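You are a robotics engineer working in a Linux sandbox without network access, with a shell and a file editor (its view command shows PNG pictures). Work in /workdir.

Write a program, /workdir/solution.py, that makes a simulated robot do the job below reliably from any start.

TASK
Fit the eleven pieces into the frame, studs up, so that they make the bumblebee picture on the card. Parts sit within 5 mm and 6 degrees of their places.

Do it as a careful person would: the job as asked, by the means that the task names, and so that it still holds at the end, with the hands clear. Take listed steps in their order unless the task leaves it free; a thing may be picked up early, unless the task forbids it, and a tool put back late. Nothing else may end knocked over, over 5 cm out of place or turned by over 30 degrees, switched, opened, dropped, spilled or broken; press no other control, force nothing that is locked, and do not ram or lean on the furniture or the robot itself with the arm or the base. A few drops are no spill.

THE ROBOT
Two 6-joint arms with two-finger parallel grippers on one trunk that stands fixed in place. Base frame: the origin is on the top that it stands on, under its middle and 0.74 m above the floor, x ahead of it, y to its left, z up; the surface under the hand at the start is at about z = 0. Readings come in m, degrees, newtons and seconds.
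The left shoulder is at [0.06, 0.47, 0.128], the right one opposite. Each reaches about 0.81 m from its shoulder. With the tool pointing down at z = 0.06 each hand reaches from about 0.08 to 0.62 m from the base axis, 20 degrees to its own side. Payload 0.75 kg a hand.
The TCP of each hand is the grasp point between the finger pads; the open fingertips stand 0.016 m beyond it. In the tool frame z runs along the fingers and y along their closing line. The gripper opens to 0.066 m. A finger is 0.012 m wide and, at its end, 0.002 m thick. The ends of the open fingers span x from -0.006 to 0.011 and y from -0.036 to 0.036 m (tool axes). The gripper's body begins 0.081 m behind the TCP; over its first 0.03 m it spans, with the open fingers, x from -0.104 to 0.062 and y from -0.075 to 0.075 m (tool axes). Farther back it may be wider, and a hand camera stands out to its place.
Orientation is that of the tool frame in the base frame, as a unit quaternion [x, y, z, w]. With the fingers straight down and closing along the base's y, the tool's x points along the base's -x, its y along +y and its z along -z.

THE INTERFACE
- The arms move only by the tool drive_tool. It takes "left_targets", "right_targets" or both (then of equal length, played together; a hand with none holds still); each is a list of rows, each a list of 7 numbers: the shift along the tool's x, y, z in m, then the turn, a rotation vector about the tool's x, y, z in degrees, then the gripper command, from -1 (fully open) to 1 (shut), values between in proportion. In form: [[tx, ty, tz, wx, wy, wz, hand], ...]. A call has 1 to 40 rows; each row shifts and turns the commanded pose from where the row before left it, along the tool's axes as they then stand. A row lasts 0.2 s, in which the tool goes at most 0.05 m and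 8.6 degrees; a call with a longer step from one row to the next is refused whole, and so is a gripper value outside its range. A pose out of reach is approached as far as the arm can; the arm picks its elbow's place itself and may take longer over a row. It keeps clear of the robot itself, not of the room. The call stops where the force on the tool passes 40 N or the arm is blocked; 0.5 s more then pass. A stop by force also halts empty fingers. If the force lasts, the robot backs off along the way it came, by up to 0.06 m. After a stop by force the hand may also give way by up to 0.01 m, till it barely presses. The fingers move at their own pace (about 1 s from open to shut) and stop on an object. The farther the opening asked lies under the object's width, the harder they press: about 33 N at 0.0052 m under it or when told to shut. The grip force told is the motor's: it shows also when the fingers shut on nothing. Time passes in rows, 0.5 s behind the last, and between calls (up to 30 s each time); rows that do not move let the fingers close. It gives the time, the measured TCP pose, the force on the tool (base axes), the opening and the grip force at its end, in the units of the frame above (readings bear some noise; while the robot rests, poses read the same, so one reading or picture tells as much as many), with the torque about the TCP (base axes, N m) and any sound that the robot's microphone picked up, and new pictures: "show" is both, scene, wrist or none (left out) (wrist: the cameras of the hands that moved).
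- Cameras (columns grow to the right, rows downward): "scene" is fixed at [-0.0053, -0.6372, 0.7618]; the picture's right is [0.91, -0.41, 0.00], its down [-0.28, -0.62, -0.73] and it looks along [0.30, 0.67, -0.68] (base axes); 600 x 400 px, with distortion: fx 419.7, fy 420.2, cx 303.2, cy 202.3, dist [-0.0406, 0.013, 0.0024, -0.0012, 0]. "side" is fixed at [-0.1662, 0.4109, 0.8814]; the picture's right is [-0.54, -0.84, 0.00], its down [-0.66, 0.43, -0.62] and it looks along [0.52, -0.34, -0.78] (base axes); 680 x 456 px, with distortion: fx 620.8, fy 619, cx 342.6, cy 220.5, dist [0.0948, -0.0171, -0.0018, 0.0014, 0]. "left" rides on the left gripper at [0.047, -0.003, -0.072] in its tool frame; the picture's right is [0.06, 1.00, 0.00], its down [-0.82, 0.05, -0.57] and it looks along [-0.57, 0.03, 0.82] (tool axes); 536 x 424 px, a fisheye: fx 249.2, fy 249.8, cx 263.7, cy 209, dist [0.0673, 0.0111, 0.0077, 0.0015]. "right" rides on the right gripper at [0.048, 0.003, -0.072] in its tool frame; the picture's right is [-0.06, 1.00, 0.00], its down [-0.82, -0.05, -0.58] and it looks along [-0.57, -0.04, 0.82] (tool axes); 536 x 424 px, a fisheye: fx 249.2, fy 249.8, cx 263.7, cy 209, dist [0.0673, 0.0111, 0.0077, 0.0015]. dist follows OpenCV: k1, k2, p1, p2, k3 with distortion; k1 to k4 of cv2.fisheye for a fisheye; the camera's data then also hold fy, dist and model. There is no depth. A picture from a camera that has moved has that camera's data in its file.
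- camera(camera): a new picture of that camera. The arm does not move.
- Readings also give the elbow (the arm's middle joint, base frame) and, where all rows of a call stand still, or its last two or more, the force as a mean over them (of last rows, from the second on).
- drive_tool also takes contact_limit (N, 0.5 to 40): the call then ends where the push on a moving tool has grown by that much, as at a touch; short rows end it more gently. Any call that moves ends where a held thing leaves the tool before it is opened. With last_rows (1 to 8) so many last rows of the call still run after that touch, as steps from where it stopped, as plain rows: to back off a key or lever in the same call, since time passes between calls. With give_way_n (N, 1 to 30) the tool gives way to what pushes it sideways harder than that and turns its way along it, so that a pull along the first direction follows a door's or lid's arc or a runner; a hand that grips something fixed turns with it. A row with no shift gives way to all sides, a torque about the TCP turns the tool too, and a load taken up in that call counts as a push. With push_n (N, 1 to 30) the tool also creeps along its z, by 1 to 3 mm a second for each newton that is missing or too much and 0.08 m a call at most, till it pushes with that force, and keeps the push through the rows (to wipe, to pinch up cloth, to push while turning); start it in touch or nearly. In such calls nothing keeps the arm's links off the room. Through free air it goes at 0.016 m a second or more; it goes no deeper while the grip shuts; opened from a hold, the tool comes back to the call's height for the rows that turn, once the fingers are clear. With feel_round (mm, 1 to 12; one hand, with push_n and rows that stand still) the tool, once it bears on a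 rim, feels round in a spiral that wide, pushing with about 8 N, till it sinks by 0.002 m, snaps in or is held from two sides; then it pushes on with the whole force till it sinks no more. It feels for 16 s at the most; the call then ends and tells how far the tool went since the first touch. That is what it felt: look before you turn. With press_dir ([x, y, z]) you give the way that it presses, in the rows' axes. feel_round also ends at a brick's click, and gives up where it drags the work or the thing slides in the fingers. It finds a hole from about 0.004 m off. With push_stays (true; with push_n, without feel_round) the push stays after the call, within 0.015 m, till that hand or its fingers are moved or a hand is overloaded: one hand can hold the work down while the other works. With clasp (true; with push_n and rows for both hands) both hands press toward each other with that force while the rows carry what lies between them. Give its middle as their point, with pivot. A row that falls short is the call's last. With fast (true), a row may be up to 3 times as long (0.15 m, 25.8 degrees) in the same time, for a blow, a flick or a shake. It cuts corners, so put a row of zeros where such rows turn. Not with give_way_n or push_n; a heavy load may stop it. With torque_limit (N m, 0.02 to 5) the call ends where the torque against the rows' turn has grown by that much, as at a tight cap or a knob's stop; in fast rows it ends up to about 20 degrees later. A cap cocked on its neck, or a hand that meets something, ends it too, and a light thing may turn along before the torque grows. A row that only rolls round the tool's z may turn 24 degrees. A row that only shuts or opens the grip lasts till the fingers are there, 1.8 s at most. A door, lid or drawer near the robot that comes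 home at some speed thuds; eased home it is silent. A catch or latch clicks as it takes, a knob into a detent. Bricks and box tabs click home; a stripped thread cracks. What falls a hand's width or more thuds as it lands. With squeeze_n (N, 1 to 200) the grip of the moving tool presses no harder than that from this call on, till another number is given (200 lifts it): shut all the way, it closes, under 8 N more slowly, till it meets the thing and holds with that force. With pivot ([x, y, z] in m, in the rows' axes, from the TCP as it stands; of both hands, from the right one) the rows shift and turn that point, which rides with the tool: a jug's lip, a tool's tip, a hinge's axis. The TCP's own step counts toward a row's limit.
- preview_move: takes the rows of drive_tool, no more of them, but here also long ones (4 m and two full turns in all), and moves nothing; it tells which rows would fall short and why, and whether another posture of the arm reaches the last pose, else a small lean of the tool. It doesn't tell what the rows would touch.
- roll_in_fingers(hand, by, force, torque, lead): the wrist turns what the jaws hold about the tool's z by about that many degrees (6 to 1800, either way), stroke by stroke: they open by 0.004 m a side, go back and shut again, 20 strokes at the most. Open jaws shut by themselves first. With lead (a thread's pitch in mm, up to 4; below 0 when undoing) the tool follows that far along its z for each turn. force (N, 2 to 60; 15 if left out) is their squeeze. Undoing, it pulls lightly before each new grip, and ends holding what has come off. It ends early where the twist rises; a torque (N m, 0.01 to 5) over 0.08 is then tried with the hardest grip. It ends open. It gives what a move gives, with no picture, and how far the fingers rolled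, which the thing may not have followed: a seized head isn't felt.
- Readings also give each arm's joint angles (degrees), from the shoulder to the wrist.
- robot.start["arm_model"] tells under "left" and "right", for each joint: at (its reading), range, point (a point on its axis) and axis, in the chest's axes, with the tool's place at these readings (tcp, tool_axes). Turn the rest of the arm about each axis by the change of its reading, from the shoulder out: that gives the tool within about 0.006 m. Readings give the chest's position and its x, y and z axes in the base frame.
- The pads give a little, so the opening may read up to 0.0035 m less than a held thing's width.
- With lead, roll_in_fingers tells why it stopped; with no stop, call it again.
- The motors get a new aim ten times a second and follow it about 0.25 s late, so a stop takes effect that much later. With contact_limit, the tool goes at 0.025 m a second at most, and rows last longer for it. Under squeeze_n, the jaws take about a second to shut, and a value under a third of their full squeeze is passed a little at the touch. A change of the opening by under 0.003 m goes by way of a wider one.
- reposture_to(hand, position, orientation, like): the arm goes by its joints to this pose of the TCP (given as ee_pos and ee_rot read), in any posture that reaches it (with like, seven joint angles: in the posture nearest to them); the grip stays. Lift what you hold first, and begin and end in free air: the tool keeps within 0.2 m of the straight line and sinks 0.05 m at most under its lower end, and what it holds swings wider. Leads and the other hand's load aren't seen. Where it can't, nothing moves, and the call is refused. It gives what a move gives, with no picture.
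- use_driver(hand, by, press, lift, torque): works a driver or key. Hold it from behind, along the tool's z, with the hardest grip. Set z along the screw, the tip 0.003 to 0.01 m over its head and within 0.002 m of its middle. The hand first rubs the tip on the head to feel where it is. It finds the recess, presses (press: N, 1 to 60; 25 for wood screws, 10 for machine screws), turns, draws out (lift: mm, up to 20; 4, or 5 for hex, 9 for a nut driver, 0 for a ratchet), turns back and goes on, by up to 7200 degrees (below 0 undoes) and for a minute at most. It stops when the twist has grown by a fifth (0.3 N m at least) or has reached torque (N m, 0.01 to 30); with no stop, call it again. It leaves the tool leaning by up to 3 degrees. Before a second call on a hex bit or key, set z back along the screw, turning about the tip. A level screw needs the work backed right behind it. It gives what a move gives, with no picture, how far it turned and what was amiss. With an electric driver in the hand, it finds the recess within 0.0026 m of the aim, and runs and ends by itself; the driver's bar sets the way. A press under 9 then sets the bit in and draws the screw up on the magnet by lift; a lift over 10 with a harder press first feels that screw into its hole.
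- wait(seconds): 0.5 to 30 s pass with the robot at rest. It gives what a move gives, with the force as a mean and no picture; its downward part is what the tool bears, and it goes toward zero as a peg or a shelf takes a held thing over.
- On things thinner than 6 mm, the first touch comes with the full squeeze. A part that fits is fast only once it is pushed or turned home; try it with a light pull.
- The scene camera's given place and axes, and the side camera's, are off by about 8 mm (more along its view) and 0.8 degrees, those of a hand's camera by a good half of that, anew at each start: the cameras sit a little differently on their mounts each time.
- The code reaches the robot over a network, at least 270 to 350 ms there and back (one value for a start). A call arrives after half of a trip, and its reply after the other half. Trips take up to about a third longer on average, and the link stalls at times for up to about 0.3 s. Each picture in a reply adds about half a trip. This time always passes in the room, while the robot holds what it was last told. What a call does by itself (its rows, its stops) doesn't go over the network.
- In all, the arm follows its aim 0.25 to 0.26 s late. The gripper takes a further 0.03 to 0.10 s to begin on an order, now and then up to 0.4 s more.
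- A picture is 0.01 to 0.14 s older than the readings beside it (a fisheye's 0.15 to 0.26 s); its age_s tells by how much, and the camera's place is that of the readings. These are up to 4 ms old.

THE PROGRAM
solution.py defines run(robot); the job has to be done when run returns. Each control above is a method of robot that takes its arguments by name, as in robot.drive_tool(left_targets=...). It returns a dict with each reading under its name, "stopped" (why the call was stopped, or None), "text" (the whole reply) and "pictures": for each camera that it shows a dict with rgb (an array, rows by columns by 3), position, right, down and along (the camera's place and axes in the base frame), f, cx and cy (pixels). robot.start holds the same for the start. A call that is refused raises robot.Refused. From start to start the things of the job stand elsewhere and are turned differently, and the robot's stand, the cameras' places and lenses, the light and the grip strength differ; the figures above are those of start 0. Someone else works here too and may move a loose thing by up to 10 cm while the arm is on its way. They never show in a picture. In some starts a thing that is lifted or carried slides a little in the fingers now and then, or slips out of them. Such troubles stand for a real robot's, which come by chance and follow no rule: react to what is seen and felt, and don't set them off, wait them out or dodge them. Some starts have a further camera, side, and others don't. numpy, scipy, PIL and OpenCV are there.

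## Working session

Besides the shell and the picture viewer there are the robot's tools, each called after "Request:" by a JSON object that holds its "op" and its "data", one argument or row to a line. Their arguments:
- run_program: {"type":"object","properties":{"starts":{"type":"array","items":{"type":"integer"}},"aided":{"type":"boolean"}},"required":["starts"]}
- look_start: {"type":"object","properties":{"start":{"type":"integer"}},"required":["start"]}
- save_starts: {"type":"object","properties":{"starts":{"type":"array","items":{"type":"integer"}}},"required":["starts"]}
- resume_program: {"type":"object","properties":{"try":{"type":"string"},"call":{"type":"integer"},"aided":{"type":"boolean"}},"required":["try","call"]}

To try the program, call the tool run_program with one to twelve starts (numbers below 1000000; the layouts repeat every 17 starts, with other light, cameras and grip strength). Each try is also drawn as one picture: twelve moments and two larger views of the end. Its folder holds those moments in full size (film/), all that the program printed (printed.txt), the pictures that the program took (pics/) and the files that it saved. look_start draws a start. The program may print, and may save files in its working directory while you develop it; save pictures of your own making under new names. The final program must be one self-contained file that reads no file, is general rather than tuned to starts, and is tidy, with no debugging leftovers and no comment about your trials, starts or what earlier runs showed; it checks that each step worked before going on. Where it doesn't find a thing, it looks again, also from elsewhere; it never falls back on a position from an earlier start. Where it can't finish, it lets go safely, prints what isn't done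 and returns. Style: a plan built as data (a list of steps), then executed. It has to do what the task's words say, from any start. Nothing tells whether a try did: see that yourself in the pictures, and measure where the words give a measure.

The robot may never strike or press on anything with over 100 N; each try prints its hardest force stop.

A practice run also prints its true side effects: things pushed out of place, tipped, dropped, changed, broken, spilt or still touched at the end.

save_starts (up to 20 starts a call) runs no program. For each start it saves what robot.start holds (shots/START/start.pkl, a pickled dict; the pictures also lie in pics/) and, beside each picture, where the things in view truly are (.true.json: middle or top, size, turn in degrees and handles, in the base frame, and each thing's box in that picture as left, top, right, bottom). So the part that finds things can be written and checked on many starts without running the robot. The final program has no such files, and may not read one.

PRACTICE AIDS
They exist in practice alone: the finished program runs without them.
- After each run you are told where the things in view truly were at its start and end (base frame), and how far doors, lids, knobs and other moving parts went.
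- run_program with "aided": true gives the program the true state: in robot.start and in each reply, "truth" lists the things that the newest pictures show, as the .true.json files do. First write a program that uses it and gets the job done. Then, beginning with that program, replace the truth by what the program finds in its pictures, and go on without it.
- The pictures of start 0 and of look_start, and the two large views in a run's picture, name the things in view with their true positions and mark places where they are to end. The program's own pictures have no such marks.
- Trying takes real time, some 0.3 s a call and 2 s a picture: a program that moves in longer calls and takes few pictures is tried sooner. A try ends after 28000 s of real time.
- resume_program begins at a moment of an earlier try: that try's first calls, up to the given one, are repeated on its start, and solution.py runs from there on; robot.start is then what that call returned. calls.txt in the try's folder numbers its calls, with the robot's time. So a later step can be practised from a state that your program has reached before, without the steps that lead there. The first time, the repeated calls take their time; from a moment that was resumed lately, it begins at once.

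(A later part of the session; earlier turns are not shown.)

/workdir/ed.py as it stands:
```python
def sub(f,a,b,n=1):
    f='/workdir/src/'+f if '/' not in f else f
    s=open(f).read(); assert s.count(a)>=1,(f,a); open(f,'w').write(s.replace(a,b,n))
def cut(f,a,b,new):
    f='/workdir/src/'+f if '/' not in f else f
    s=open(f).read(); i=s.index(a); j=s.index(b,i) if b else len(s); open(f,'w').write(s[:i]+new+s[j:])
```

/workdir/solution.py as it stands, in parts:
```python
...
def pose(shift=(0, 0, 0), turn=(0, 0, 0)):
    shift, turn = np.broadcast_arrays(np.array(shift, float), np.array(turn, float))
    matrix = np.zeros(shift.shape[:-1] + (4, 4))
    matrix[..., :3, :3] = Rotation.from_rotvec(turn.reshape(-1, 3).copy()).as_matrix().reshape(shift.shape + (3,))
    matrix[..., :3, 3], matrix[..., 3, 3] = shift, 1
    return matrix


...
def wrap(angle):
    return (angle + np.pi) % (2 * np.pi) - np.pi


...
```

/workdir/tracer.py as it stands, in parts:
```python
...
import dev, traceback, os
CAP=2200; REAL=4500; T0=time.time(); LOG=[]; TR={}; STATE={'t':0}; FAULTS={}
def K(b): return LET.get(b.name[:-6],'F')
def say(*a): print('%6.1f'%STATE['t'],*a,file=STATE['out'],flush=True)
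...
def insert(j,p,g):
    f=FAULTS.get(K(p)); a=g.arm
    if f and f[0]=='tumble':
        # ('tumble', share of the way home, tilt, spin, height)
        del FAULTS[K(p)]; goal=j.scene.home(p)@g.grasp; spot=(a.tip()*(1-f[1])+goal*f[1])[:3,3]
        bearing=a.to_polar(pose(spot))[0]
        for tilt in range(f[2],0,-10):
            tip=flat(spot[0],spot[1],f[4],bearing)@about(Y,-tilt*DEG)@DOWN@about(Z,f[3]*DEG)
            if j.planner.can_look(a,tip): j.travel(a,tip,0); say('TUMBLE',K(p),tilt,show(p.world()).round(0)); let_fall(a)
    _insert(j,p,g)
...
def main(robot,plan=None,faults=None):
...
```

```bash
cd /workdir && export OMP_NUM_THREADS=1 OPENBLAS_NUM_THREADS=1 && python - <<'E'
from ed import *
T='/workdir/tracer.py'
sub(T,"    if f and f[0]=='tumble':","""    if f and f[0]=='shove':
        del FAULTS[K(p)]; j.scene.frame.place=pose((f[1],f[2],0))@j.scene.frame.place; say('SHOVE',f)
    if f and f[0]=='tumble':""")
sub(T,"CAP=2200; REAL=4500","CAP=1900; REAL=3600")
E
cat > wrap.py <<'E'
import sys; sys.path.insert(0,'/workdir')
import tracer, numpy as np
def faults(start):
    r=np.random.default_rng(start); F={}
    a,b,c,d,e=map(str,r.permutation(list('NPOBMTGLSCH'))[:5])
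    F[a]=('tumble',round(r.uniform(.6,1),2),int(r.uniform(50,85)),int(r.choice([0,90,-90])),int(r.uniform(80,110)))
    F[b]=('route',round(r.uniform(.5,.98),2))
    if start%2: F[c]=('at',*r.uniform(-25,25,2).round().tolist(),60,round(r.uniform(-8,8)))
    else: F[c]=('at',*r.uniform(-7,7,2).round().tolist(),22,round(r.uniform(-3,3)))
    if start%3==0: F[d]=('shove',round(r.uniform(-70,20)),round(r.uniform(-70,70)))
    return F
def run(robot):
    tracer.main(robot,faults=faults)
E
cp wrap.py solution.py; python -c "
import wrap
for s in range(200,212): print(s,wrap.faults(s))"
```

```text
200 {'L': ('tumble', 0.81, 63, 90, 81), 'G': ('route', 0.68), 'N': ('at', -2.0, -4.0, 22, -3)}
201 {'S': ('tumble', 0.66, 68, 90, 106), 'H': ('route', 0.96), 'O': ('at', 0.0, 3.0, 60, -6), 'M': ('shove', -70, 40)}
202 {'S': ('tumble', 0.68, 82, -90, 103), 'B': ('route', 0.75), 'O': ('at', -2.0, 1.0, 22, 0)}
203 {'G': ('tumble', 0.89, 80, 90, 85), 'S': ('route', 0.56), 'P': ('at', 12.0, 17.0, 60, -5)}
204 {'O': ('tumble', 0.71, 83, 0, 102), 'L': ('route', 0.71), 'C': ('at', -6.0, -5.0, 22, -2), 'S': ('shove', -52, -41)}
205 {'S': ('tumble', 0.64, 63, -90, 106), 'C': ('route', 0.79), 'B': ('at', -2.0, 18.0, 60, 6)}
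206 {'T': ('tumble', 0.94, 71, -90, 106), 'N': ('route', 0.88), 'O': ('at', 6.0, 5.0, 22, -2)}
207 {'T': ('tumble', 1.0, 67, 90, 97), 'G': ('route', 0.79), 'C': ('at', 2.0, -22.0, 60, -3), 'P': ('shove', -70, 32)}
208 {'C': ('tumble', 0.94, 83, -90, 84), 'B': ('route', 0.79), 'N': ('at', 6.0, -6.0, 22, -2)}
209 {'B': ('tumble', 0.9, 74, -90, 83), 'N': ('route', 0.67), 'H': ('at', 17.0, 22.0, 60, -7)}
210 {'M': ('tumble', 0.76, 66, 90, 98), 'O': ('route', 0.65), 'T': ('at', 6.0, 6.0, 22, 2), 'P': ('shove', -6, -63)}
211 {'B': ('tumble', 0.64, 72, 90, 100), 'G': ('route', 0.58), 'N': ('at', 1.0, 8.0, 60, -1)}
```

Request:
{"op": "run_program", "data": {
  "starts": [200,201,202,203,204,205,206,207,208,209,210,211],
  "aided": true
}}

```text
start 200: the program ran to its end; ended at 776 s after 389 calls; force stops 0; side effects: none; picture: runs/015_start200/film.png
truly, at the start (base frame, m): mosaic frame middle [0.328, -0.006, 0.018], turned 82.0 degrees; hooked mosaic piece middle [0.414, 0.18, 0.018], turned 6.0 degrees; chunky mosaic piece middle [0.09, -0.158, 0.009], turned 34.0 degrees; square mosaic piece middle [0.107, 0.22, 0.009], turned 147.0 degrees; large corner mosaic piece middle [0.461, -0.484, 0.009], turned 94.0 degrees; long stepped mosaic piece middle [0.43, -0.303, 0.018], turned 134.0 degrees; pronged mosaic piece middle [0.266, 0.187, 0.018], turned -60.0 degrees; straight mosaic piece middle [0.249, -0.205, 0.018], turned -152.0 degrees; short stepped mosaic piece middle [0.312, -0.336, 0.018], turned 140.0 degrees; small corner mosaic piece middle [0.52, 0.428, 0.009], turned -80.0 degrees; branched mosaic piece middle [0.36, 0.285, 0.018], turned -5.0 degrees; notched mosaic piece middle [0.232, 0.3, 0.018], turned -61.0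 degrees; grey project board middle [0.345, 0.005, 0.007], turned -90.0 degrees
truly, at the end (base frame, m): mosaic frame middle [0.328, -0.006, 0.018], turned 82.0 degrees; hooked mosaic piece middle [0.284, -0.071, 0.026], turned 82.0 degrees; chunky mosaic piece middle [0.287, -0.048, 0.026], turned 82.0 degrees; square mosaic piece middle [0.281, 0.001, 0.026], turned 82.0 degrees; large corner mosaic piece middle [0.302, 0.058, 0.026], turned 82.0 degrees; long stepped mosaic piece middle [0.309, 0.021, 0.026], turned 82.0 degrees; pronged mosaic piece middle [0.351, 0.064, 0.026], turned 83.0 degrees; straight mosaic piece middle [0.334, -0.054, 0.026], turned 82.0 degrees; short stepped mosaic piece middle [0.354, 0.003, 0.026], turned 82.0 degrees; small corner mosaic piece middle [0.366, -0.082, 0.026], turned 83.0 degrees; branched mosaic piece middle [0.372, -0.035, 0.026], turned 83.0 degrees; notched mosaic piece middle [0.384, 0.048, 0.026], turned 82.0 degrees; red t-shirt middle [0.315, 0.699, 0.024], its own corners (two of the hem, then the upper outer ends) [[0.345, 0.706, 0.001], [0.323, 0.718, 0.001], [0.266, 0.675, 0.001], [0.331, 0.779, 0.007]], the middle of its top edge [0.316, 0.638, 0.01], 23% lying open; teal t-shirt middle [0.072, 0.708, 0.028], its own corners (two of the hem, then the upper outer ends) [[0.037, 0.746, 0.002], [0.097, 0.733, 0.002], [0.114, 0.773, 0.011], [0.006, 0.686, 0.001]], the middle of its top edge [0.098, 0.652, 0.015], 20% lying open
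Trouble: staged drop.
Trouble: the short stepped piece is not where it was seen before.
Trouble: staged drop.
Trouble: staged drop.
All eleven pieces lie in their places.
t=776 pics 111

start 201: the program ran to its end; ended at 1059 s after 489 calls; force stops 0; side effects: none; picture: runs/015_start201/film.png
truly, at the start (base frame, m): mosaic frame middle [0.404, 0.034, 0.018], turned -88.0 degrees; hooked mosaic piece middle [0.506, 0.461, 0.009], turned 123.0 degrees; chunky mosaic piece middle [0.126, -0.186, 0.009], turned -153.0 degrees; square mosaic piece middle [0.454, 0.35, 0.018], turned 62.0 degrees; large corner mosaic piece middle [0.386, -0.311, 0.018], turned -124.0 degrees; long stepped mosaic piece middle [0.599, -0.34, 0.009], turned -132.0 degrees; pronged mosaic piece middle [0.351, 0.332, 0.018], turned -11.0 degrees; straight mosaic piece middle [0.452, -0.129, 0.018], turned -151.0 degrees; short stepped mosaic piece middle [0.241, -0.325, 0.018], turned 8.0 degrees; small corner mosaic piece middle [0.248, 0.082, 0.018], turned 179.0 degrees; branched mosaic piece middle [0.241, 0.25, 0.018], turned -171.0 degrees; notched mosaic piece middle [0.24, 0.33, 0.018], turned 90.0 degrees; grey project board middle [0.345, 0.005, 0.007], turned -90.0 degrees; picture card middle [0.627, 0.014, 0.133], turned -89.0 degrees; red t-shirt middle [0.315, 0.699, 0.024], its own corners (two of the hem, then the upper outer ends) [[0.345, 0.706, 0.001], [0.323, 0.718, 0.001], [0.266, 0.676, 0.001], [0.331, 0.779, 0.007]], the middle of its top edge [0.316, 0.638, 0.01], 23% lying open
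truly, at the end (base frame, m): mosaic frame middle [0.404, 0.034, 0.018], turned -88.0 degrees; hooked mosaic piece middle [0.437, 0.106, 0.026], turned -88.0 degrees; chunky mosaic piece middle [0.438, 0.083, 0.026], turned -88.0 degrees; square mosaic piece middle [0.451, 0.036, 0.026], turned -88.0 degrees; large corner mosaic piece middle [0.441, -0.024, 0.026], turned -88.0 degrees; long stepped mosaic piece middle [0.428, 0.011, 0.026], turned -88.0 degrees; pronged mosaic piece middle [0.394, -0.037, 0.026], turned -88.0 degrees; straight mosaic piece middle [0.39, 0.082, 0.026], turned -88.0 degrees; short stepped mosaic piece middle [0.38, 0.022, 0.026], turned -88.0 degrees; small corner mosaic piece middle [0.354, 0.103, 0.026], turned -88.0 degrees; branched mosaic piece middle [0.356, 0.056, 0.026], turned -88.0 degrees; notched mosaic piece middle [0.358, -0.027, 0.026], turned -87.0 degrees; red t-shirt middle [0.315, 0.699, 0.024], its own corners (two of the hem, then the upper outer ends) [[0.345, 0.706, 0.001], [0.323, 0.718, 0.001], [0.266, 0.676, 0.001], [0.331, 0.779, 0.007]], the middle of its top edge [0.316, 0.638, 0.01], 23% lying open; teal t-shirt middle [0.072, 0.708, 0.028], its own corners (two of the hem, then the upper outer ends) [[0.037, 0.747, 0.002], [0.097, 0.733, 0.002], [0.113, 0.773, 0.011], [0.006, 0.686, 0.001]], the middle of its top edge [0.098, 0.652, 0.015], 20% lying open
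Trouble: staged drop.
Trouble: the frame does not show.
Trouble: staged drop.
Trouble: staged drop.
All eleven pieces lie in their places.
t=1059 pics 134

start 202: the program ran to its end; ended at 874 s after 417 calls; force stops 0; side effects: none; picture: runs/015_start202/film.png
truly, at the start (base frame, m): mosaic frame middle [0.375, 0.021, 0.018], turned 94.0 degrees; hooked mosaic piece middle [0.436, 0.263, 0.018], turned 3.0 degrees; chunky mosaic piece middle [0.149, 0.058, 0.009], turned -1.0 degrees; square mosaic piece middle [0.219, 0.054, 0.018], turned -179.0 degrees; large corner mosaic piece middle [0.582, -0.348, 0.009], turned 160.0 degrees; long stepped mosaic piece middle [0.25, -0.338, 0.018], turned 112.0 degrees; pronged mosaic piece middle [0.345, 0.195, 0.018], turned 180.0 degrees; straight mosaic piece middle [0.441, -0.238, 0.018], turned 164.0 degrees; short stepped mosaic piece middle [0.354, -0.227, 0.018], turned -89.0 degrees; small corner mosaic piece middle [0.525, 0.284, 0.009], turned -140.0 degrees; branched mosaic piece middle [0.306, 0.34, 0.018], turned -55.0 degrees; notched mosaic piece middle [0.244, 0.208, 0.018], turned 4.0 degrees; grey project board middle [0.345, 0.005, 0.007], turned -90.0 degrees; picture card middle [0.63, 0.005, 0.133], turned -90.0 degrees
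truly, at the end (base frame, m): mosaic frame middle [0.375, 0.021, 0.018], turned 94.0 degrees; hooked mosaic piece middle [0.344, -0.051, 0.026], turned 94.0 degrees; chunky mosaic piece middle [0.344, -0.028, 0.026], turned 94.0 degrees; square mosaic piece middle [0.328, 0.018, 0.026], turned 94.0 degrees; large corner mosaic piece middle [0.336, 0.078, 0.026], turned 94.0 degrees; long stepped mosaic piece middle [0.35, 0.044, 0.026], turned 94.0 degrees; pronged mosaic piece middle [0.383, 0.093, 0.026], turned 94.0 degrees; straight mosaic piece middle [0.391, -0.025, 0.026], turned 94.0 degrees; short stepped mosaic piece middle [0.398, 0.035, 0.026], turned 94.0 degrees; small corner mosaic piece middle [0.428, -0.045, 0.026], turned 94.0 degrees; branched mosaic piece middle [0.425, 0.002, 0.026], turned 94.0 degrees; notched mosaic piece middle [0.419, 0.085, 0.026], turned 94.0 degrees; red t-shirt middle [0.315, 0.699, 0.024], its own corners (two of the hem, then the upper outer ends) [[0.345, 0.706, 0.001], [0.323, 0.718, 0.001], [0.266, 0.675, 0.001], [0.331, 0.779, 0.007]], the middle of its top edge [0.316, 0.638, 0.01], 23% lying open; teal t-shirt middle [0.072, 0.708, 0.028], its own corners (two of the hem, then the upper outer ends) [[0.037, 0.746, 0.002], [0.097, 0.733, 0.002], [0.114, 0.773, 0.011], [0.006, 0.686, 0.001]], the middle of its top edge [0.098, 0.652, 0.015], 20% lying open
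Trouble: staged drop.
Trouble: the branched piece is not where it was seen before.
Trouble: staged drop.
Trouble: the right arm did not get there: stopped in row 8 (right hand): the held thing left the tool; the commanded pose is now the measured one.
Trouble: staged drop.
All eleven pieces lie in their places.
t=873 pics 109

start 203: the program ran to its end; ended at 877 s after 425 calls; force stops 0; side effects: none; picture: runs/015_start203/film.png
truly, at the start (base frame, m): mosaic frame middle [0.37, -0.034, 0.018], turned 6.0 degrees; hooked mosaic piece middle [0.462, 0.276, 0.018], turned 93.0 degrees; chunky mosaic piece middle [0.344, -0.308, 0.018], turned -72.0 degrees; square mosaic piece middle [0.223, 0.309, 0.018], turned -102.0 degrees; large corner mosaic piece middle [0.267, -0.204, 0.018], turned 85.0 degrees; long stepped mosaic piece middle [0.119, -0.145, 0.009], turned 79.0 degrees; pronged mosaic piece middle [0.083, 0.183, 0.009], turned -18.0 degrees; straight mosaic piece middle [0.422, -0.21, 0.018], turned 33.0 degrees; short stepped mosaic piece middle [0.666, -0.244, 0.009], turned 0.0 degrees; small corner mosaic piece middle [0.419, 0.194, 0.018], turned -3.0 degrees; branched mosaic piece middle [0.323, 0.342, 0.018], turned 5.0 degrees; notched mosaic piece middle [0.133, 0.318, 0.009], turned 178.0 degrees; grey project board middle [0.345, 0.005, 0.007], turned -90.0 degrees
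truly, at the end (base frame, m): mosaic frame middle [0.37, -0.034, 0.018], turned 6.0 degrees; hooked mosaic piece middle [0.297, -0.007, 0.026], turned 6.0 degrees; chunky mosaic piece middle [0.32, -0.004, 0.026], turned 6.0 degrees; square mosaic piece middle [0.366, 0.013, 0.026], turned 6.0 degrees; large corner mosaic piece middle [0.426, 0.007, 0.026], turned 6.0 degrees; long stepped mosaic piece middle [0.392, -0.008, 0.026], turned 6.0 degrees; pronged mosaic piece middle [0.443, -0.039, 0.026], turned 6.0 degrees; straight mosaic piece middle [0.324, -0.052, 0.026], turned 7.0 degrees; short stepped mosaic piece middle [0.385, -0.057, 0.026], turned 6.0 degrees; small corner mosaic piece middle [0.305, -0.089, 0.026], turned 7.0 degrees; branched mosaic piece middle [0.352, -0.084, 0.026], turned 7.0 degrees; notched mosaic piece middle [0.435, -0.075, 0.026], turned 6.0 degrees; red t-shirt middle [0.315, 0.699, 0.024], its own corners (two of the hem, then the upper outer ends) [[0.345, 0.706, 0.001], [0.323, 0.718, 0.001], [0.266, 0.675, 0.001], [0.331, 0.779, 0.007]], the middle of its top edge [0.316, 0.638, 0.01], 23% lying open; teal t-shirt middle [0.072, 0.708, 0.028], its own corners (two of the hem, then the upper outer ends) [[0.037, 0.746, 0.002], [0.097, 0.733, 0.002], [0.114, 0.773, 0.011], [0.006, 0.686, 0.001]], the middle of its top edge [0.098, 0.652, 0.015], 20% lying open
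Trouble: the left hand is empty.
Trouble: staged drop.
Trouble: staged drop.
Trouble: the square piece is not where it was seen before.
Trouble: staged drop.
All eleven pieces lie in their places.
t=876 pics 116

start 204: the program ran to its end; ended at 781 s after 390 calls; force stops 0; side effects: none; picture: runs/015_start204/film.png
truly, at the start (base frame, m): mosaic frame middle [0.365, 0.005, 0.018], turned -90.0 degrees; hooked mosaic piece middle [0.226, 0.236, 0.018], turned 14.0 degrees; chunky mosaic piece middle [0.357, -0.158, 0.018], turned -91.0 degrees; square mosaic piece middle [0.221, 0.091, 0.018], turned -86.0 degrees; large corner mosaic piece middle [0.445, -0.32, 0.018], turned -90.0 degrees; long stepped mosaic piece middle [0.298, -0.328, 0.018], turned 23.0 degrees; pronged mosaic piece middle [0.311, 0.236, 0.018], turned -25.0 degrees; straight mosaic piece middle [0.241, -0.184, 0.018], turned 115.0 degrees; short stepped mosaic piece middle [0.154, -0.125, 0.009], turned 27.0 degrees; small corner mosaic piece middle [0.429, 0.357, 0.018], turned -172.0 degrees; branched mosaic piece middle [0.435, 0.193, 0.018], turned 11.0 degrees; notched mosaic piece middle [0.326, 0.347, 0.018], turned 66.0 degrees; grey project board middle [0.345, 0.005, 0.007], turned -90.0 degrees; picture card middle [0.623, 0.024, 0.133], turned -89.0 degrees; red t-shirt middle [0.315, 0.699, 0.024], its own corners (two of the hem, then the upper outer ends) [[0.345, 0.706, 0.001], [0.323, 0.718, 0.001], [0.266, 0.675, 0.001], [0.331, 0.779, 0.007]], the middle of its top edge [0.316, 0.638, 0.01], 23% lying open
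truly, at the end (base frame, m): mosaic frame middle [0.365, 0.005, 0.018], turned -90.0 degrees; hooked mosaic piece middle [0.399, 0.076, 0.026], turned -90.0 degrees; chunky mosaic piece middle [0.4, 0.053, 0.026], turned -90.0 degrees; square mosaic piece middle [0.412, 0.005, 0.026], turned -90.0 degrees; large corner mosaic piece middle [0.4, -0.054, 0.026], turned -90.0 degrees; long stepped mosaic piece middle [0.389, -0.019, 0.026], turned -90.0 degrees; pronged mosaic piece middle [0.353, -0.067, 0.026], turned -90.0 degrees; straight mosaic piece middle [0.352, 0.053, 0.026], turned -89.0 degrees; short stepped mosaic piece middle [0.341, -0.008, 0.026], turned -90.0 degrees; small corner mosaic piece middle [0.317, 0.076, 0.026], turned -89.0 degrees; branched mosaic piece middle [0.317, 0.029, 0.026], turned -89.0 degrees; notched mosaic piece middle [0.317, -0.056, 0.026], turned -90.0 degrees; teal t-shirt middle [0.072, 0.708, 0.028], its own corners (two of the hem, then the upper outer ends) [[0.037, 0.746, 0.002], [0.097, 0.733, 0.002], [0.114, 0.773, 0.011], [0.006, 0.686, 0.001]], the middle of its top edge [0.098, 0.652, 0.015], 20% lying open
Trouble: staged drop.
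Trouble: the straight piece is not where it was seen before.
Trouble: staged drop.
Trouble: staged drop.
All eleven pieces lie in their places.
t=781 pics 108

start 205: the program ran to its end; ended at 864 s after 422 calls; force stops 0; side effects: none; picture: runs/015_start205/film.png
truly, at the start (base frame, m): mosaic frame middle [0.317, -0.002, 0.018], turned -90.0 degrees; hooked mosaic piece middle [0.404, 0.448, 0.009], turned 86.0 degrees; chunky mosaic piece middle [0.204, -0.181, 0.018], turned 49.0 degrees; square mosaic piece middle [0.358, 0.182, 0.018], turned 123.0 degrees; large corner mosaic piece middle [0.428, -0.337, 0.018], turned 146.0 degrees; long stepped mosaic piece middle [0.225, -0.304, 0.018], turned 75.0 degrees; pronged mosaic piece middle [0.272, 0.184, 0.018], turned -105.0 degrees; straight mosaic piece middle [0.369, -0.208, 0.018], turned -92.0 degrees; short stepped mosaic piece middle [0.297, -0.174, 0.018], turned 76.0 degrees; small corner mosaic piece middle [0.254, 0.448, 0.009], turned -179.0 degrees; branched mosaic piece middle [0.312, 0.305, 0.018], turned 2.0 degrees; notched mosaic piece middle [0.169, 0.347, 0.018], turned 87.0 degrees; grey project board middle [0.297, -0.002, 0.007], turned -90.0 degrees; picture card middle [0.573, -0.003, 0.133], turned -90.0 degrees
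truly, at the end (base frame, m): mosaic frame middle [0.317, -0.002, 0.018], turned -90.0 degrees; hooked mosaic piece middle [0.351, 0.068, 0.026], turned -91.0 degrees; chunky mosaic piece middle [0.352, 0.045, 0.026], turned -90.0 degrees; square mosaic piece middle [0.364, -0.003, 0.026], turned -90.0 degrees; large corner mosaic piece middle [0.352, -0.062, 0.026], turned -90.0 degrees; long stepped mosaic piece middle [0.341, -0.026, 0.026], turned -90.0 degrees; pronged mosaic piece middle [0.305, -0.074, 0.026], turned -90.0 degrees; straight mosaic piece middle [0.304, 0.046, 0.026], turned -90.0 degrees; short stepped mosaic piece middle [0.293, -0.014, 0.026], turned -90.0 degrees; small corner mosaic piece middle [0.269, 0.069, 0.026], turned -90.0 degrees; branched mosaic piece middle [0.269, 0.022, 0.026], turned -90.0 degrees; notched mosaic piece middle [0.269, -0.062, 0.026], turned -89.0 degrees; red t-shirt middle [0.265, 0.699, 0.024], its own corners (two of the hem, then the upper outer ends) [[0.295, 0.706, 0.001], [0.273, 0.718, 0.001], [0.216, 0.676, 0.001], [0.281, 0.779, 0.007]], the middle of its top edge [0.266, 0.638, 0.01], 23% lying open; teal t-shirt middle [0.022, 0.708, 0.028], its own corners (two of the hem, then the upper outer ends) [[-0.013, 0.746, 0.002], [0.047, 0.733, 0.002], [0.063, 0.773, 0.011], [-0.044, 0.686, 0.001]], the middle of its top edge [0.048, 0.652, 0.015], 20% lying open
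Trouble: the left arm did not get there: stopped in row 1 (left hand): the held thing left the tool; the commanded pose is now the measured one.
Trouble: the pronged piece does not show.
Trouble: staged drop.
Trouble: staged drop.
Trouble: staged drop.
All eleven pieces lie in their places.
t=864 pics 117

start 206: the program ran to its end; ended at 921 s after 470 calls; force stops 0; side effects: none; picture: runs/015_start206/film.png
truly, at the start (base frame, m): mosaic frame middle [0.33, 0.017, 0.018], turned 85.0 degrees; hooked mosaic piece middle [0.507, 0.389, 0.009], turned -168.0 degrees; chunky mosaic piece middle [-0.001, -0.223, 0.009], turned -89.0 degrees; square mosaic piece middle [0.075, 0.077, 0.009], turned -128.0 degrees; large corner mosaic piece middle [0.325, -0.289, 0.018], turned 87.0 degrees; long stepped mosaic piece middle [0.213, -0.197, 0.018], turned 107.0 degrees; pronged mosaic piece middle [0.246, 0.198, 0.018], turned 98.0 degrees; straight mosaic piece middle [0.426, -0.264, 0.018], turned 87.0 degrees; short stepped mosaic piece middle [0.336, -0.193, 0.018], turned -38.0 degrees; small corner mosaic piece middle [0.376, 0.181, 0.018], turned 175.0 degrees; branched mosaic piece middle [0.487, 0.281, 0.009], turned 96.0 degrees; notched mosaic piece middle [0.092, 0.289, 0.009], turned -55.0 degrees; grey project board middle [0.295, 0.005, 0.007], turned -90.0 degrees; picture card middle [0.58, 0.005, 0.133], turned -90.0 degrees
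truly, at the end (base frame, m): mosaic frame middle [0.33, 0.017, 0.018], turned 85.0 degrees; hooked mosaic piece middle [0.289, -0.049, 0.026], turned 85.0 degrees; chunky mosaic piece middle [0.291, -0.026, 0.026], turned 85.0 degrees; square mosaic piece middle [0.284, 0.022, 0.026], turned 85.0 degrees; large corner mosaic piece middle [0.3, 0.08, 0.026], turned 85.0 degrees; long stepped mosaic piece middle [0.309, 0.044, 0.026], turned 85.0 degrees; pronged mosaic piece middle [0.349, 0.088, 0.026], turned 85.0 degrees; straight mosaic piece middle [0.339, -0.03, 0.026], turned 86.0 degrees; short stepped mosaic piece middle [0.355, 0.028, 0.026], turned 85.0 degrees; small corner mosaic piece middle [0.372, -0.057, 0.026], turned 86.0 degrees; branched mosaic piece middle [0.376, -0.009, 0.026], turned 85.0 degrees; notched mosaic piece middle [0.383, 0.074, 0.026], turned 85.0 degrees; red t-shirt middle [0.265, 0.699, 0.024], its own corners (two of the hem, then the upper outer ends) [[0.295, 0.706, 0.001], [0.273, 0.718, 0.001], [0.216, 0.675, 0.001], [0.281, 0.779, 0.007]], the middle of its top edge [0.266, 0.638, 0.01], 23% lying open; teal t-shirt middle [0.022, 0.708, 0.028], its own corners (two of the hem, then the upper outer ends) [[-0.013, 0.746, 0.002], [0.047, 0.733, 0.002], [0.064, 0.773, 0.011], [-0.044, 0.686, 0.001]], the middle of its top edge [0.048, 0.652, 0.015], 20% lying open
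Trouble: the notched piece is not where it was seen before.
Trouble: staged drop.
Trouble: the left arm did not get there: stopped in row 1 (left hand): the held thing left the tool; the commanded pose is now the measured one.
Trouble: the pronged piece does not show.
Trouble: staged drop.
Trouble: staged drop.
All eleven pieces lie in their places.
t=921 pics 128

start 207: the program ran to its end; ended at 1459 s after 733 calls; force stops 0; side effects: none; picture: runs/015_start207/film.png
truly, at the start (base frame, m): mosaic frame middle [0.365, 0.005, 0.018], turned -90.0 degrees; hooked mosaic piece middle [0.452, 0.214, 0.018], turned -89.0 degrees; chunky mosaic piece middle [0.385, -0.227, 0.018], turned -169.0 degrees; square mosaic piece middle [0.227, 0.02, 0.018], turned 148.0 degrees; large corner mosaic piece middle [0.09, -0.306, 0.009], turned -98.0 degrees; long stepped mosaic piece middle [0.281, -0.326, 0.018], turned -74.0 degrees; pronged mosaic piece middle [0.345, 0.317, 0.018], turned 98.0 degrees; straight mosaic piece middle [0.167, -0.223, 0.009], turned 91.0 degrees; short stepped mosaic piece middle [0.535, -0.301, 0.009], turned -149.0 degrees; small corner mosaic piece middle [0.374, 0.164, 0.018], turned -94.0 degrees; branched mosaic piece middle [0.417, 0.443, 0.009], turned 20.0 degrees; notched mosaic piece middle [0.252, 0.258, 0.018], turned -47.0 degrees; grey project board middle [0.345, 0.005, 0.007], turned -90.0 degrees; picture card middle [0.63, 0.005, 0.133], turned -90.0 degrees; red t-shirt middle [0.315, 0.699, 0.024], its own corners (two of the hem, then the upper outer ends) [[0.345, 0.706, 0.001], [0.323, 0.718, 0.001], [0.266, 0.676, 0.001], [0.331, 0.779, 0.007]], the middle of its top edge [0.316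, 0.638, 0.01], 23% lying open
truly, at the end (base frame, m): mosaic frame middle [0.365, 0.006, 0.018], turned -90.0 degrees; hooked mosaic piece middle [0.399, 0.077, 0.026], turned -90.0 degrees; chunky mosaic piece middle [0.4, 0.053, 0.026], turned -90.0 degrees; square mosaic piece middle [0.412, 0.006, 0.026], turned -90.0 degrees; large corner mosaic piece middle [0.4, -0.054, 0.026], turned -90.0 degrees; long stepped mosaic piece middle [0.388, -0.018, 0.026], turned -90.0 degrees; pronged mosaic piece middle [0.352, -0.066, 0.026], turned -90.0 degrees; straight mosaic piece middle [0.342, 0.17, 0.021], turned -60.0 degrees; short stepped mosaic piece middle [0.341, -0.007, 0.026], turned -90.0 degrees; small corner mosaic piece middle [0.32, 0.076, 0.026], turned -90.0 degrees; branched mosaic piece middle [0.318, 0.029, 0.026], turned -91.0 degrees; notched mosaic piece middle [0.317, -0.055, 0.026], turned -90.0 degrees; red t-shirt middle [0.315, 0.699, 0.024], its own corners (two of the hem, then the upper outer ends) [[0.345, 0.706, 0.001], [0.323, 0.718, 0.001], [0.266, 0.676, 0.001], [0.331, 0.779, 0.007]], the middle of its top edge [0.316, 0.638, 0.01], 23% lying open; teal t-shirt middle [0.072, 0.708, 0.028], its own corners (two of the hem, then the upper outer ends) [[0.037, 0.747, 0.002], [0.097, 0.733, 0.002], [0.113, 0.773, 0.011], [0.006, 0.686, 0.001]], the middle of its top edge [0.098, 0.652, 0.015], 20% lying open
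Trouble: the frame does not show.
Trouble: staged drop.
Trouble: the left arm did not get there: stopped in row 13 (left hand): the held thing left the tool; the commanded pose is now the measured one.
Trouble: staged drop.
Trouble: the right arm did not get there: stopped in row 17 (right hand): the held thing left the tool; the commanded pose is now the measured one.
Trouble: staged drop.
Not done: not seen in place: straight piece.
t=1459 pics 194

start 208: the program ran to its end; ended at 904 s after 443 calls; force stops 0; side effects: none; picture: runs/015_start208/film.png
truly, at the start (base frame, m): mosaic frame middle [0.315, 0.055, 0.018], turned -90.0 degrees; hooked mosaic piece middle [0.412, 0.354, 0.018], turned -152.0 degrees; chunky mosaic piece middle [0.02, -0.217, 0.009], turned 34.0 degrees; square mosaic piece middle [0.058, 0.187, 0.009], turned 106.0 degrees; large corner mosaic piece middle [0.475, -0.393, 0.009], turned 0.0 degrees; long stepped mosaic piece middle [0.305, -0.285, 0.018], turned -93.0 degrees; pronged mosaic piece middle [0.269, 0.234, 0.018], turned 86.0 degrees; straight mosaic piece middle [0.217, -0.121, 0.018], turned -108.0 degrees; short stepped mosaic piece middle [0.332, -0.164, 0.018], turned 26.0 degrees; small corner mosaic piece middle [0.093, 0.267, 0.009], turned -19.0 degrees; branched mosaic piece middle [0.295, 0.375, 0.018], turned -90.0 degrees; notched mosaic piece middle [0.211, 0.403, 0.018], turned -46.0 degrees; red t-shirt middle [0.265, 0.749, 0.024], its own corners (two of the hem, then the upper outer ends) [[0.295, 0.756, 0.001], [0.273, 0.768, 0.001], [0.216, 0.725, 0.001], [0.281, 0.829, 0.007]], the middle of its top edge [0.266, 0.688, 0.01], 23% lying open
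truly, at the end (base frame, m): mosaic frame middle [0.315, 0.055, 0.018], turned -90.0 degrees; hooked mosaic piece middle [0.351, 0.125, 0.026], turned -91.0 degrees; chunky mosaic piece middle [0.35, 0.102, 0.026], turned -90.0 degrees; square mosaic piece middle [0.363, 0.054, 0.026], turned -90.0 degrees; large corner mosaic piece middle [0.35, -0.005, 0.026], turned -90.0 degrees; long stepped mosaic piece middle [0.339, 0.031, 0.026], turned -90.0 degrees; pronged mosaic piece middle [0.302, -0.017, 0.026], turned -90.0 degrees; straight mosaic piece middle [0.302, 0.102, 0.026], turned -89.0 degrees; short stepped mosaic piece middle [0.291, 0.042, 0.026], turned -90.0 degrees; small corner mosaic piece middle [0.267, 0.125, 0.026], turned -89.0 degrees; branched mosaic piece middle [0.267, 0.078, 0.026], turned -89.0 degrees; notched mosaic piece middle [0.267, -0.006, 0.026], turned -90.0 degrees; red t-shirt middle [0.265, 0.749, 0.024], its own corners (two of the hem, then the upper outer ends) [[0.295, 0.756, 0.001], [0.273, 0.768, 0.001], [0.216, 0.725, 0.001], [0.281, 0.829, 0.007]], the middle of its top edge [0.266, 0.688, 0.01], 23% lying open; teal t-shirt middle [0.022, 0.758, 0.028], its own corners (two of the hem, then the upper outer ends) [[-0.013, 0.796, 0.002], [0.047, 0.783, 0.002], [0.064, 0.823, 0.011], [-0.044, 0.736, 0.001]], the middle of its top edge [0.048, 0.702, 0.015], 20% lying open; grey project board middle [0.295, 0.055, 0.007], turned -90.0 degrees
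Trouble: the notched piece is not where it was seen before.
Trouble: staged drop.
Trouble: staged drop.
Trouble: the square piece does not show.
Trouble: staged drop.
All eleven pieces lie in their places.
t=904 pics 130

start 209: the program ran to its end; ended at 845 s after 407 calls; force stops 0; side effects: none; picture: runs/015_start209/film.png
truly, at the start (base frame, m): mosaic frame middle [0.281, -0.004, 0.018], turned -1.0 degrees; hooked mosaic piece middle [0.327, 0.254, 0.018], turned 62.0 degrees; chunky mosaic piece middle [0.123, -0.202, 0.018], turned 53.0 degrees; square mosaic piece middle [0.155, 0.194, 0.018], turned -126.0 degrees; large corner mosaic piece middle [0.166, -0.303, 0.018], turned -68.0 degrees; long stepped mosaic piece middle [0.543, -0.301, 0.009], turned 43.0 degrees; pronged mosaic piece middle [0.244, 0.189, 0.018], turned 179.0 degrees; straight mosaic piece middle [0.318, -0.206, 0.018], turned -114.0 degrees; short stepped mosaic piece middle [0.231, -0.208, 0.018], turned 0.0 degrees; small corner mosaic piece middle [0.365, 0.155, 0.018], turned 126.0 degrees; branched mosaic piece middle [0.231, 0.296, 0.018], turned -65.0 degrees; notched mosaic piece middle [0.142, 0.326, 0.018], turned 89.0 degrees; grey project board middle [0.24, -0.001, 0.007], turned -91.0 degrees; picture card middle [0.53, 0.005, 0.133], turned -90.0 degrees
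truly, at the end (base frame, m): mosaic frame middle [0.281, -0.004, 0.018], turned -1.0 degrees; hooked mosaic piece middle [0.211, 0.032, 0.026], turned -1.0 degrees; chunky mosaic piece middle [0.235, 0.032, 0.026], turned -1.0 degrees; square mosaic piece middle [0.282, 0.042, 0.026], turned -1.0 degrees; large corner mosaic piece middle [0.341, 0.03, 0.026], turned -1.0 degrees; long stepped mosaic piece middle [0.306, 0.018, 0.026], turned -1.0 degrees; pronged mosaic piece middle [0.353, -0.018, 0.026], turned -1.0 degrees; straight mosaic piece middle [0.234, -0.016, 0.026], turned -1.0 degrees; short stepped mosaic piece middle [0.293, -0.029, 0.026], turned -1.0 degrees; small corner mosaic piece middle [0.21, -0.051, 0.026], turned -1.0 degrees; branched mosaic piece middle [0.257, -0.052, 0.026], turned -1.0 degrees; notched mosaic piece middle [0.341, -0.053, 0.026], turned -1.0 degrees; red t-shirt middle [0.215, 0.699, 0.024], its own corners (two of the hem, then the upper outer ends) [[0.245, 0.706, 0.001], [0.223, 0.718, 0.001], [0.166, 0.675, 0.001], [0.231, 0.779, 0.007]], the middle of its top edge [0.216, 0.638, 0.01], 23% lying open; teal t-shirt middle [-0.028, 0.708, 0.028], its own corners (two of the hem, then the upper outer ends) [[-0.063, 0.746, 0.002], [-0.003, 0.733, 0.002], [0.014, 0.773, 0.011], [-0.094, 0.686, 0.001]], the middle of its top edge [-0.002, 0.652, 0.015], 20% lying open
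Trouble: staged drop.
Trouble: staged drop.
Trouble: the straight piece is not where it was seen before.
Trouble: staged drop.
All eleven pieces lie in their places.
t=845 pics 117

start 210: the program ran to its end; ended at 1901 s after 955 calls; force stops 0; side effects: mosaic bar is still touched; picture: runs/015_start210/film.png
truly, at the start (base frame, m): mosaic frame middle [0.4, -0.007, 0.018], turned -92.0 degrees; hooked mosaic piece middle [0.424, 0.349, 0.018], turned 19.0 degrees; chunky mosaic piece middle [0.268, -0.189, 0.018], turned -125.0 degrees; square mosaic piece middle [0.243, 0.318, 0.018], turned -74.0 degrees; large corner mosaic piece middle [0.449, -0.342, 0.018], turned 164.0 degrees; long stepped mosaic piece middle [0.242, -0.318, 0.018], turned -90.0 degrees; pronged mosaic piece middle [0.333, 0.217, 0.018], turned 70.0 degrees; straight mosaic piece middle [0.092, -0.182, 0.009], turned -100.0 degrees; short stepped mosaic piece middle [0.319, -0.285, 0.018], turned 127.0 degrees; small corner mosaic piece middle [0.103, 0.186, 0.009], turned -166.0 degrees; branched mosaic piece middle [0.448, 0.235, 0.018], turned -9.0 degrees; notched mosaic piece middle [0.227, 0.452, 0.009], turned -150.0 degrees; grey project board middle [0.347, 0.002, 0.007], turned -90.0 degrees; picture card middle [0.626, 0.003, 0.133], turned -90.0 degrees; red t-shirt middle [0.315, 0.699, 0.024], its own corners (two of the hem, then the upper outer ends) [[0.345, 0.706, 0.001], [0.323, 0.718, 0.001], [0.266, 0.676, 0.001], [0.331, 0.779, 0.007]], the middle of its top edge [0.316, 0.638, 0.01], 23% lying open
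truly, at the end (base frame, m): mosaic frame middle [0.402, -0.003, 0.018], turned -91.0 degrees; hooked mosaic piece middle [0.425, 0.35, 0.018], turned 19.0 degrees; chunky mosaic piece middle [0.269, -0.188, 0.018], turned -125.0 degrees; square mosaic piece middle [0.244, 0.319, 0.018], turned -74.0 degrees; large corner mosaic piece middle [0.45, -0.341, 0.018], turned 164.0 degrees; long stepped mosaic piece middle [0.243, -0.317, 0.018], turned -90.0 degrees; pronged mosaic piece middle [0.39, -0.074, 0.026], turned -91.0 degrees; straight mosaic piece middle [0.396, 0.049, 0.047], turned -91.0 degrees; short stepped mosaic piece middle [0.38, -0.015, 0.026], turned -91.0 degrees; small corner mosaic piece middle [0.357, 0.069, 0.026], turned -91.0 degrees; branched mosaic piece middle [0.357, 0.021, 0.026], turned -91.0 degrees; notched mosaic piece middle [0.274, -0.086, 0.018], turned 90.0 degrees; grey project board middle [0.348, 0.003, 0.007], turned -90.0 degrees; picture card middle [0.626, 0.003, 0.133], turned -90.0 degrees
2)):
               ~~~~~~~~^^^^^^^^^^^^^^^^^^^^^^^
  File "/workdir/src/80_job.py", line 26, in succeeds
    action(*arguments)
    ~~~~~~^^^^^^^^^^^^
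  File "/workdir/src/80_job.py", line 308, in fit_in
    self.settle(MEANWHILE)
    ~~~~~~~~~~~^^^^^^^^^^^
  File "/workdir/src/80_job.py", line 271, in settle
    if not succeeds(self.advance, piece, limits):
           ~~~~~~~~^^^^^^^^^^^^^^^^^^^^^^^^^^^^^
  File "/workdir/src/80_job.py", line 26, in succeeds
    action(*arguments)
    ~~~~~~^^^^^^^^^^^^
  File "/workdir/src/80_job.py", line 255, in advance
    self.carry(piece, grip)
    ~~~~~~~~~~^^^^^^^^^^^^^
  File "/workdir/src/80_job.py", line 221, in carry
    self.insert(piece, grip)
    ~~~~~~~~~~~^^^^^^^^^^^^^
  File "/workdir/tracer.py", line 128, in insert
    _insert(j,p,g)
    ~~~~~~~^^^^^^^
  File "/workdir/src/80_job.py", line 166, in insert
    self.steer(piece, grip, raised(entry, HOVER), FITTING * [np.clip(room / 2.5, 0.5, 1.5), 1, 1, 1])
    ~~~~~~~~~~^^^^^^^^^^^^^^^^^^^^^^^^^^^^^^^^^^^^^^^^^^^^^^^^^^^^^^^^^^^^^^^^^^^^^^^^^^^^^^^^^^^^^^^
  File "/workdir/tracer.py", line 115, in steer
    _steer(j,p,g,goal,tol)
    ~~~~~~^^^^^^^^^^^^^^^^
  File "/workdir/src/80_job.py", line 147, in steer
    grip.arm.reach(frame.place @ goal, tolerances, piece.place)
    ~~~~~~~~~~~~~~^^^^^^^^^^^^^^^^^^^^^^^^^^^^^^^^^^^^^^^^^^^^^
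  File "/workdir/tracer.py", line 59, in reach
    n=STATE.get('shifts',0); _reach(a,goal,tol,rider,tries); o=between(pose(goal[:3,3]),a.tip()@rider@inverse(goal)@pose(goal[:3,3])); o[3:]/=DEG
                             ~~~~~~^^^^^^^^^^^^^^^^^^^^^^^^
  File "/workdir/src/50_arm.py", line 218, in reach
    directions = self.shift_joints(change)
  File "/workdir/tracer.py", line 54, in shift
    b,c0=a.read,a.command; d=_shift(a,change,**k); STATE['shifts']=STATE.get('shifts',0)+1
                             ~~~~~~^^^^^^^^^^^^^^
  File "/workdir/src/50_arm.py", line 194, in shift_joints
    self.drive([goal - self.friction.lag(goal, directions) for goal in goals])
    ~~~~~~~~~~^^^^^^^^^^^^^^^^^^^^^^^^^^^^^^^^^^^^^^^^^^^^^^^^^^^^^^^^^^^^^^^^
  File "/workdir/src/50_arm.py", line 168, in drive
    reply = self.call(self.robot.drive_tool, **{f"{self.side}_targets": rows[part].tolist()})
  File "/workdir/tracer.py", line 11, in call
    if STATE['t']>CAP or time.time()-T0>REAL: say('CAP'); raise KeyboardInterrupt
                                                          ^^^^^^^^^^^^^^^^^^^^^^^
KeyboardInterrupt
t=1901 pics 233

start 211: the program ran to its end; ended at 765 s after 391 calls; force stops 0; side effects: none; picture: runs/015_start211/film.png
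truly, at the start (base frame, m): mosaic frame middle [0.265, 0.005, 0.018], turned -90.0 degrees; hooked mosaic piece middle [0.479, 0.397, 0.009], turned 119.0 degrees; chunky mosaic piece middle [0.149, -0.179, 0.018], turned 54.0 degrees; square mosaic piece middle [0.129, 0.261, 0.018], turned -123.0 degrees; large corner mosaic piece middle [0.345, -0.32, 0.018], turned -90.0 degrees; long stepped mosaic piece middle [0.333, -0.459, 0.009], turned 17.0 degrees; pronged mosaic piece middle [0.245, 0.195, 0.018], turned -180.0 degrees; straight mosaic piece middle [0.217, -0.332, 0.018], turned -142.0 degrees; short stepped mosaic piece middle [0.236, -0.239, 0.018], turned -81.0 degrees; small corner mosaic piece middle [0.339, 0.23, 0.018], turned 107.0 degrees; branched mosaic piece middle [0.245, 0.325, 0.018], turned -90.0 degrees; notched mosaic piece middle [0.162, 0.332, 0.018], turned 177.0 degrees; red t-shirt middle [0.215, 0.699, 0.024], its own corners (two of the hem, then the upper outer ends) [[0.245, 0.706, 0.001], [0.223, 0.718, 0.001], [0.166, 0.675, 0.001], [0.231, 0.779, 0.007]], the middle of its top edge [0.216, 0.638, 0.01], 23% lying open
truly, at the end (base frame, m): mosaic frame middle [0.265, 0.005, 0.018], turned -90.0 degrees; hooked mosaic piece middle [0.301, 0.075, 0.026], turned -90.0 degrees; chunky mosaic piece middle [0.299, 0.052, 0.026], turned -90.0 degrees; square mosaic piece middle [0.313, 0.004, 0.026], turned -90.0 degrees; large corner mosaic piece middle [0.3, -0.055, 0.026], turned -91.0 degrees; long stepped mosaic piece middle [0.289, -0.02, 0.026], turned -90.0 degrees; pronged mosaic piece middle [0.253, -0.067, 0.026], turned -90.0 degrees; straight mosaic piece middle [0.252, 0.052, 0.026], turned -90.0 degrees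; short stepped mosaic piece middle [0.241, -0.008, 0.026], turned -89.0 degrees; small corner mosaic piece middle [0.216, 0.076, 0.026], turned -90.0 degrees; branched mosaic piece middle [0.216, 0.028, 0.026], turned -90.0 degrees; notched mosaic piece middle [0.217, -0.056, 0.026], turned -90.0 degrees; red t-shirt middle [0.215, 0.699, 0.024], its own corners (two of the hem, then the upper outer ends) [[0.245, 0.706, 0.001], [0.223, 0.718, 0.001], [0.166, 0.675, 0.001], [0.231, 0.779, 0.007]], the middle of its top edge [0.216, 0.638, 0.01], 23% lying open; teal t-shirt middle [-0.028, 0.708, 0.028], its own corners (two of the hem, then the upper outer ends) [[-0.063, 0.746, 0.002], [-0.003, 0.733, 0.002], [0.014, 0.773, 0.011], [-0.094, 0.686, 0.001]], the middle of its top edge [-0.002, 0.652, 0.015], 20% lying open
Trouble: staged drop.
Trouble: staged drop.
Trouble: the small corner piece is not where it was seen before.
Trouble: staged drop.
All eleven pieces lie in their places.
t=765 pics 110
```

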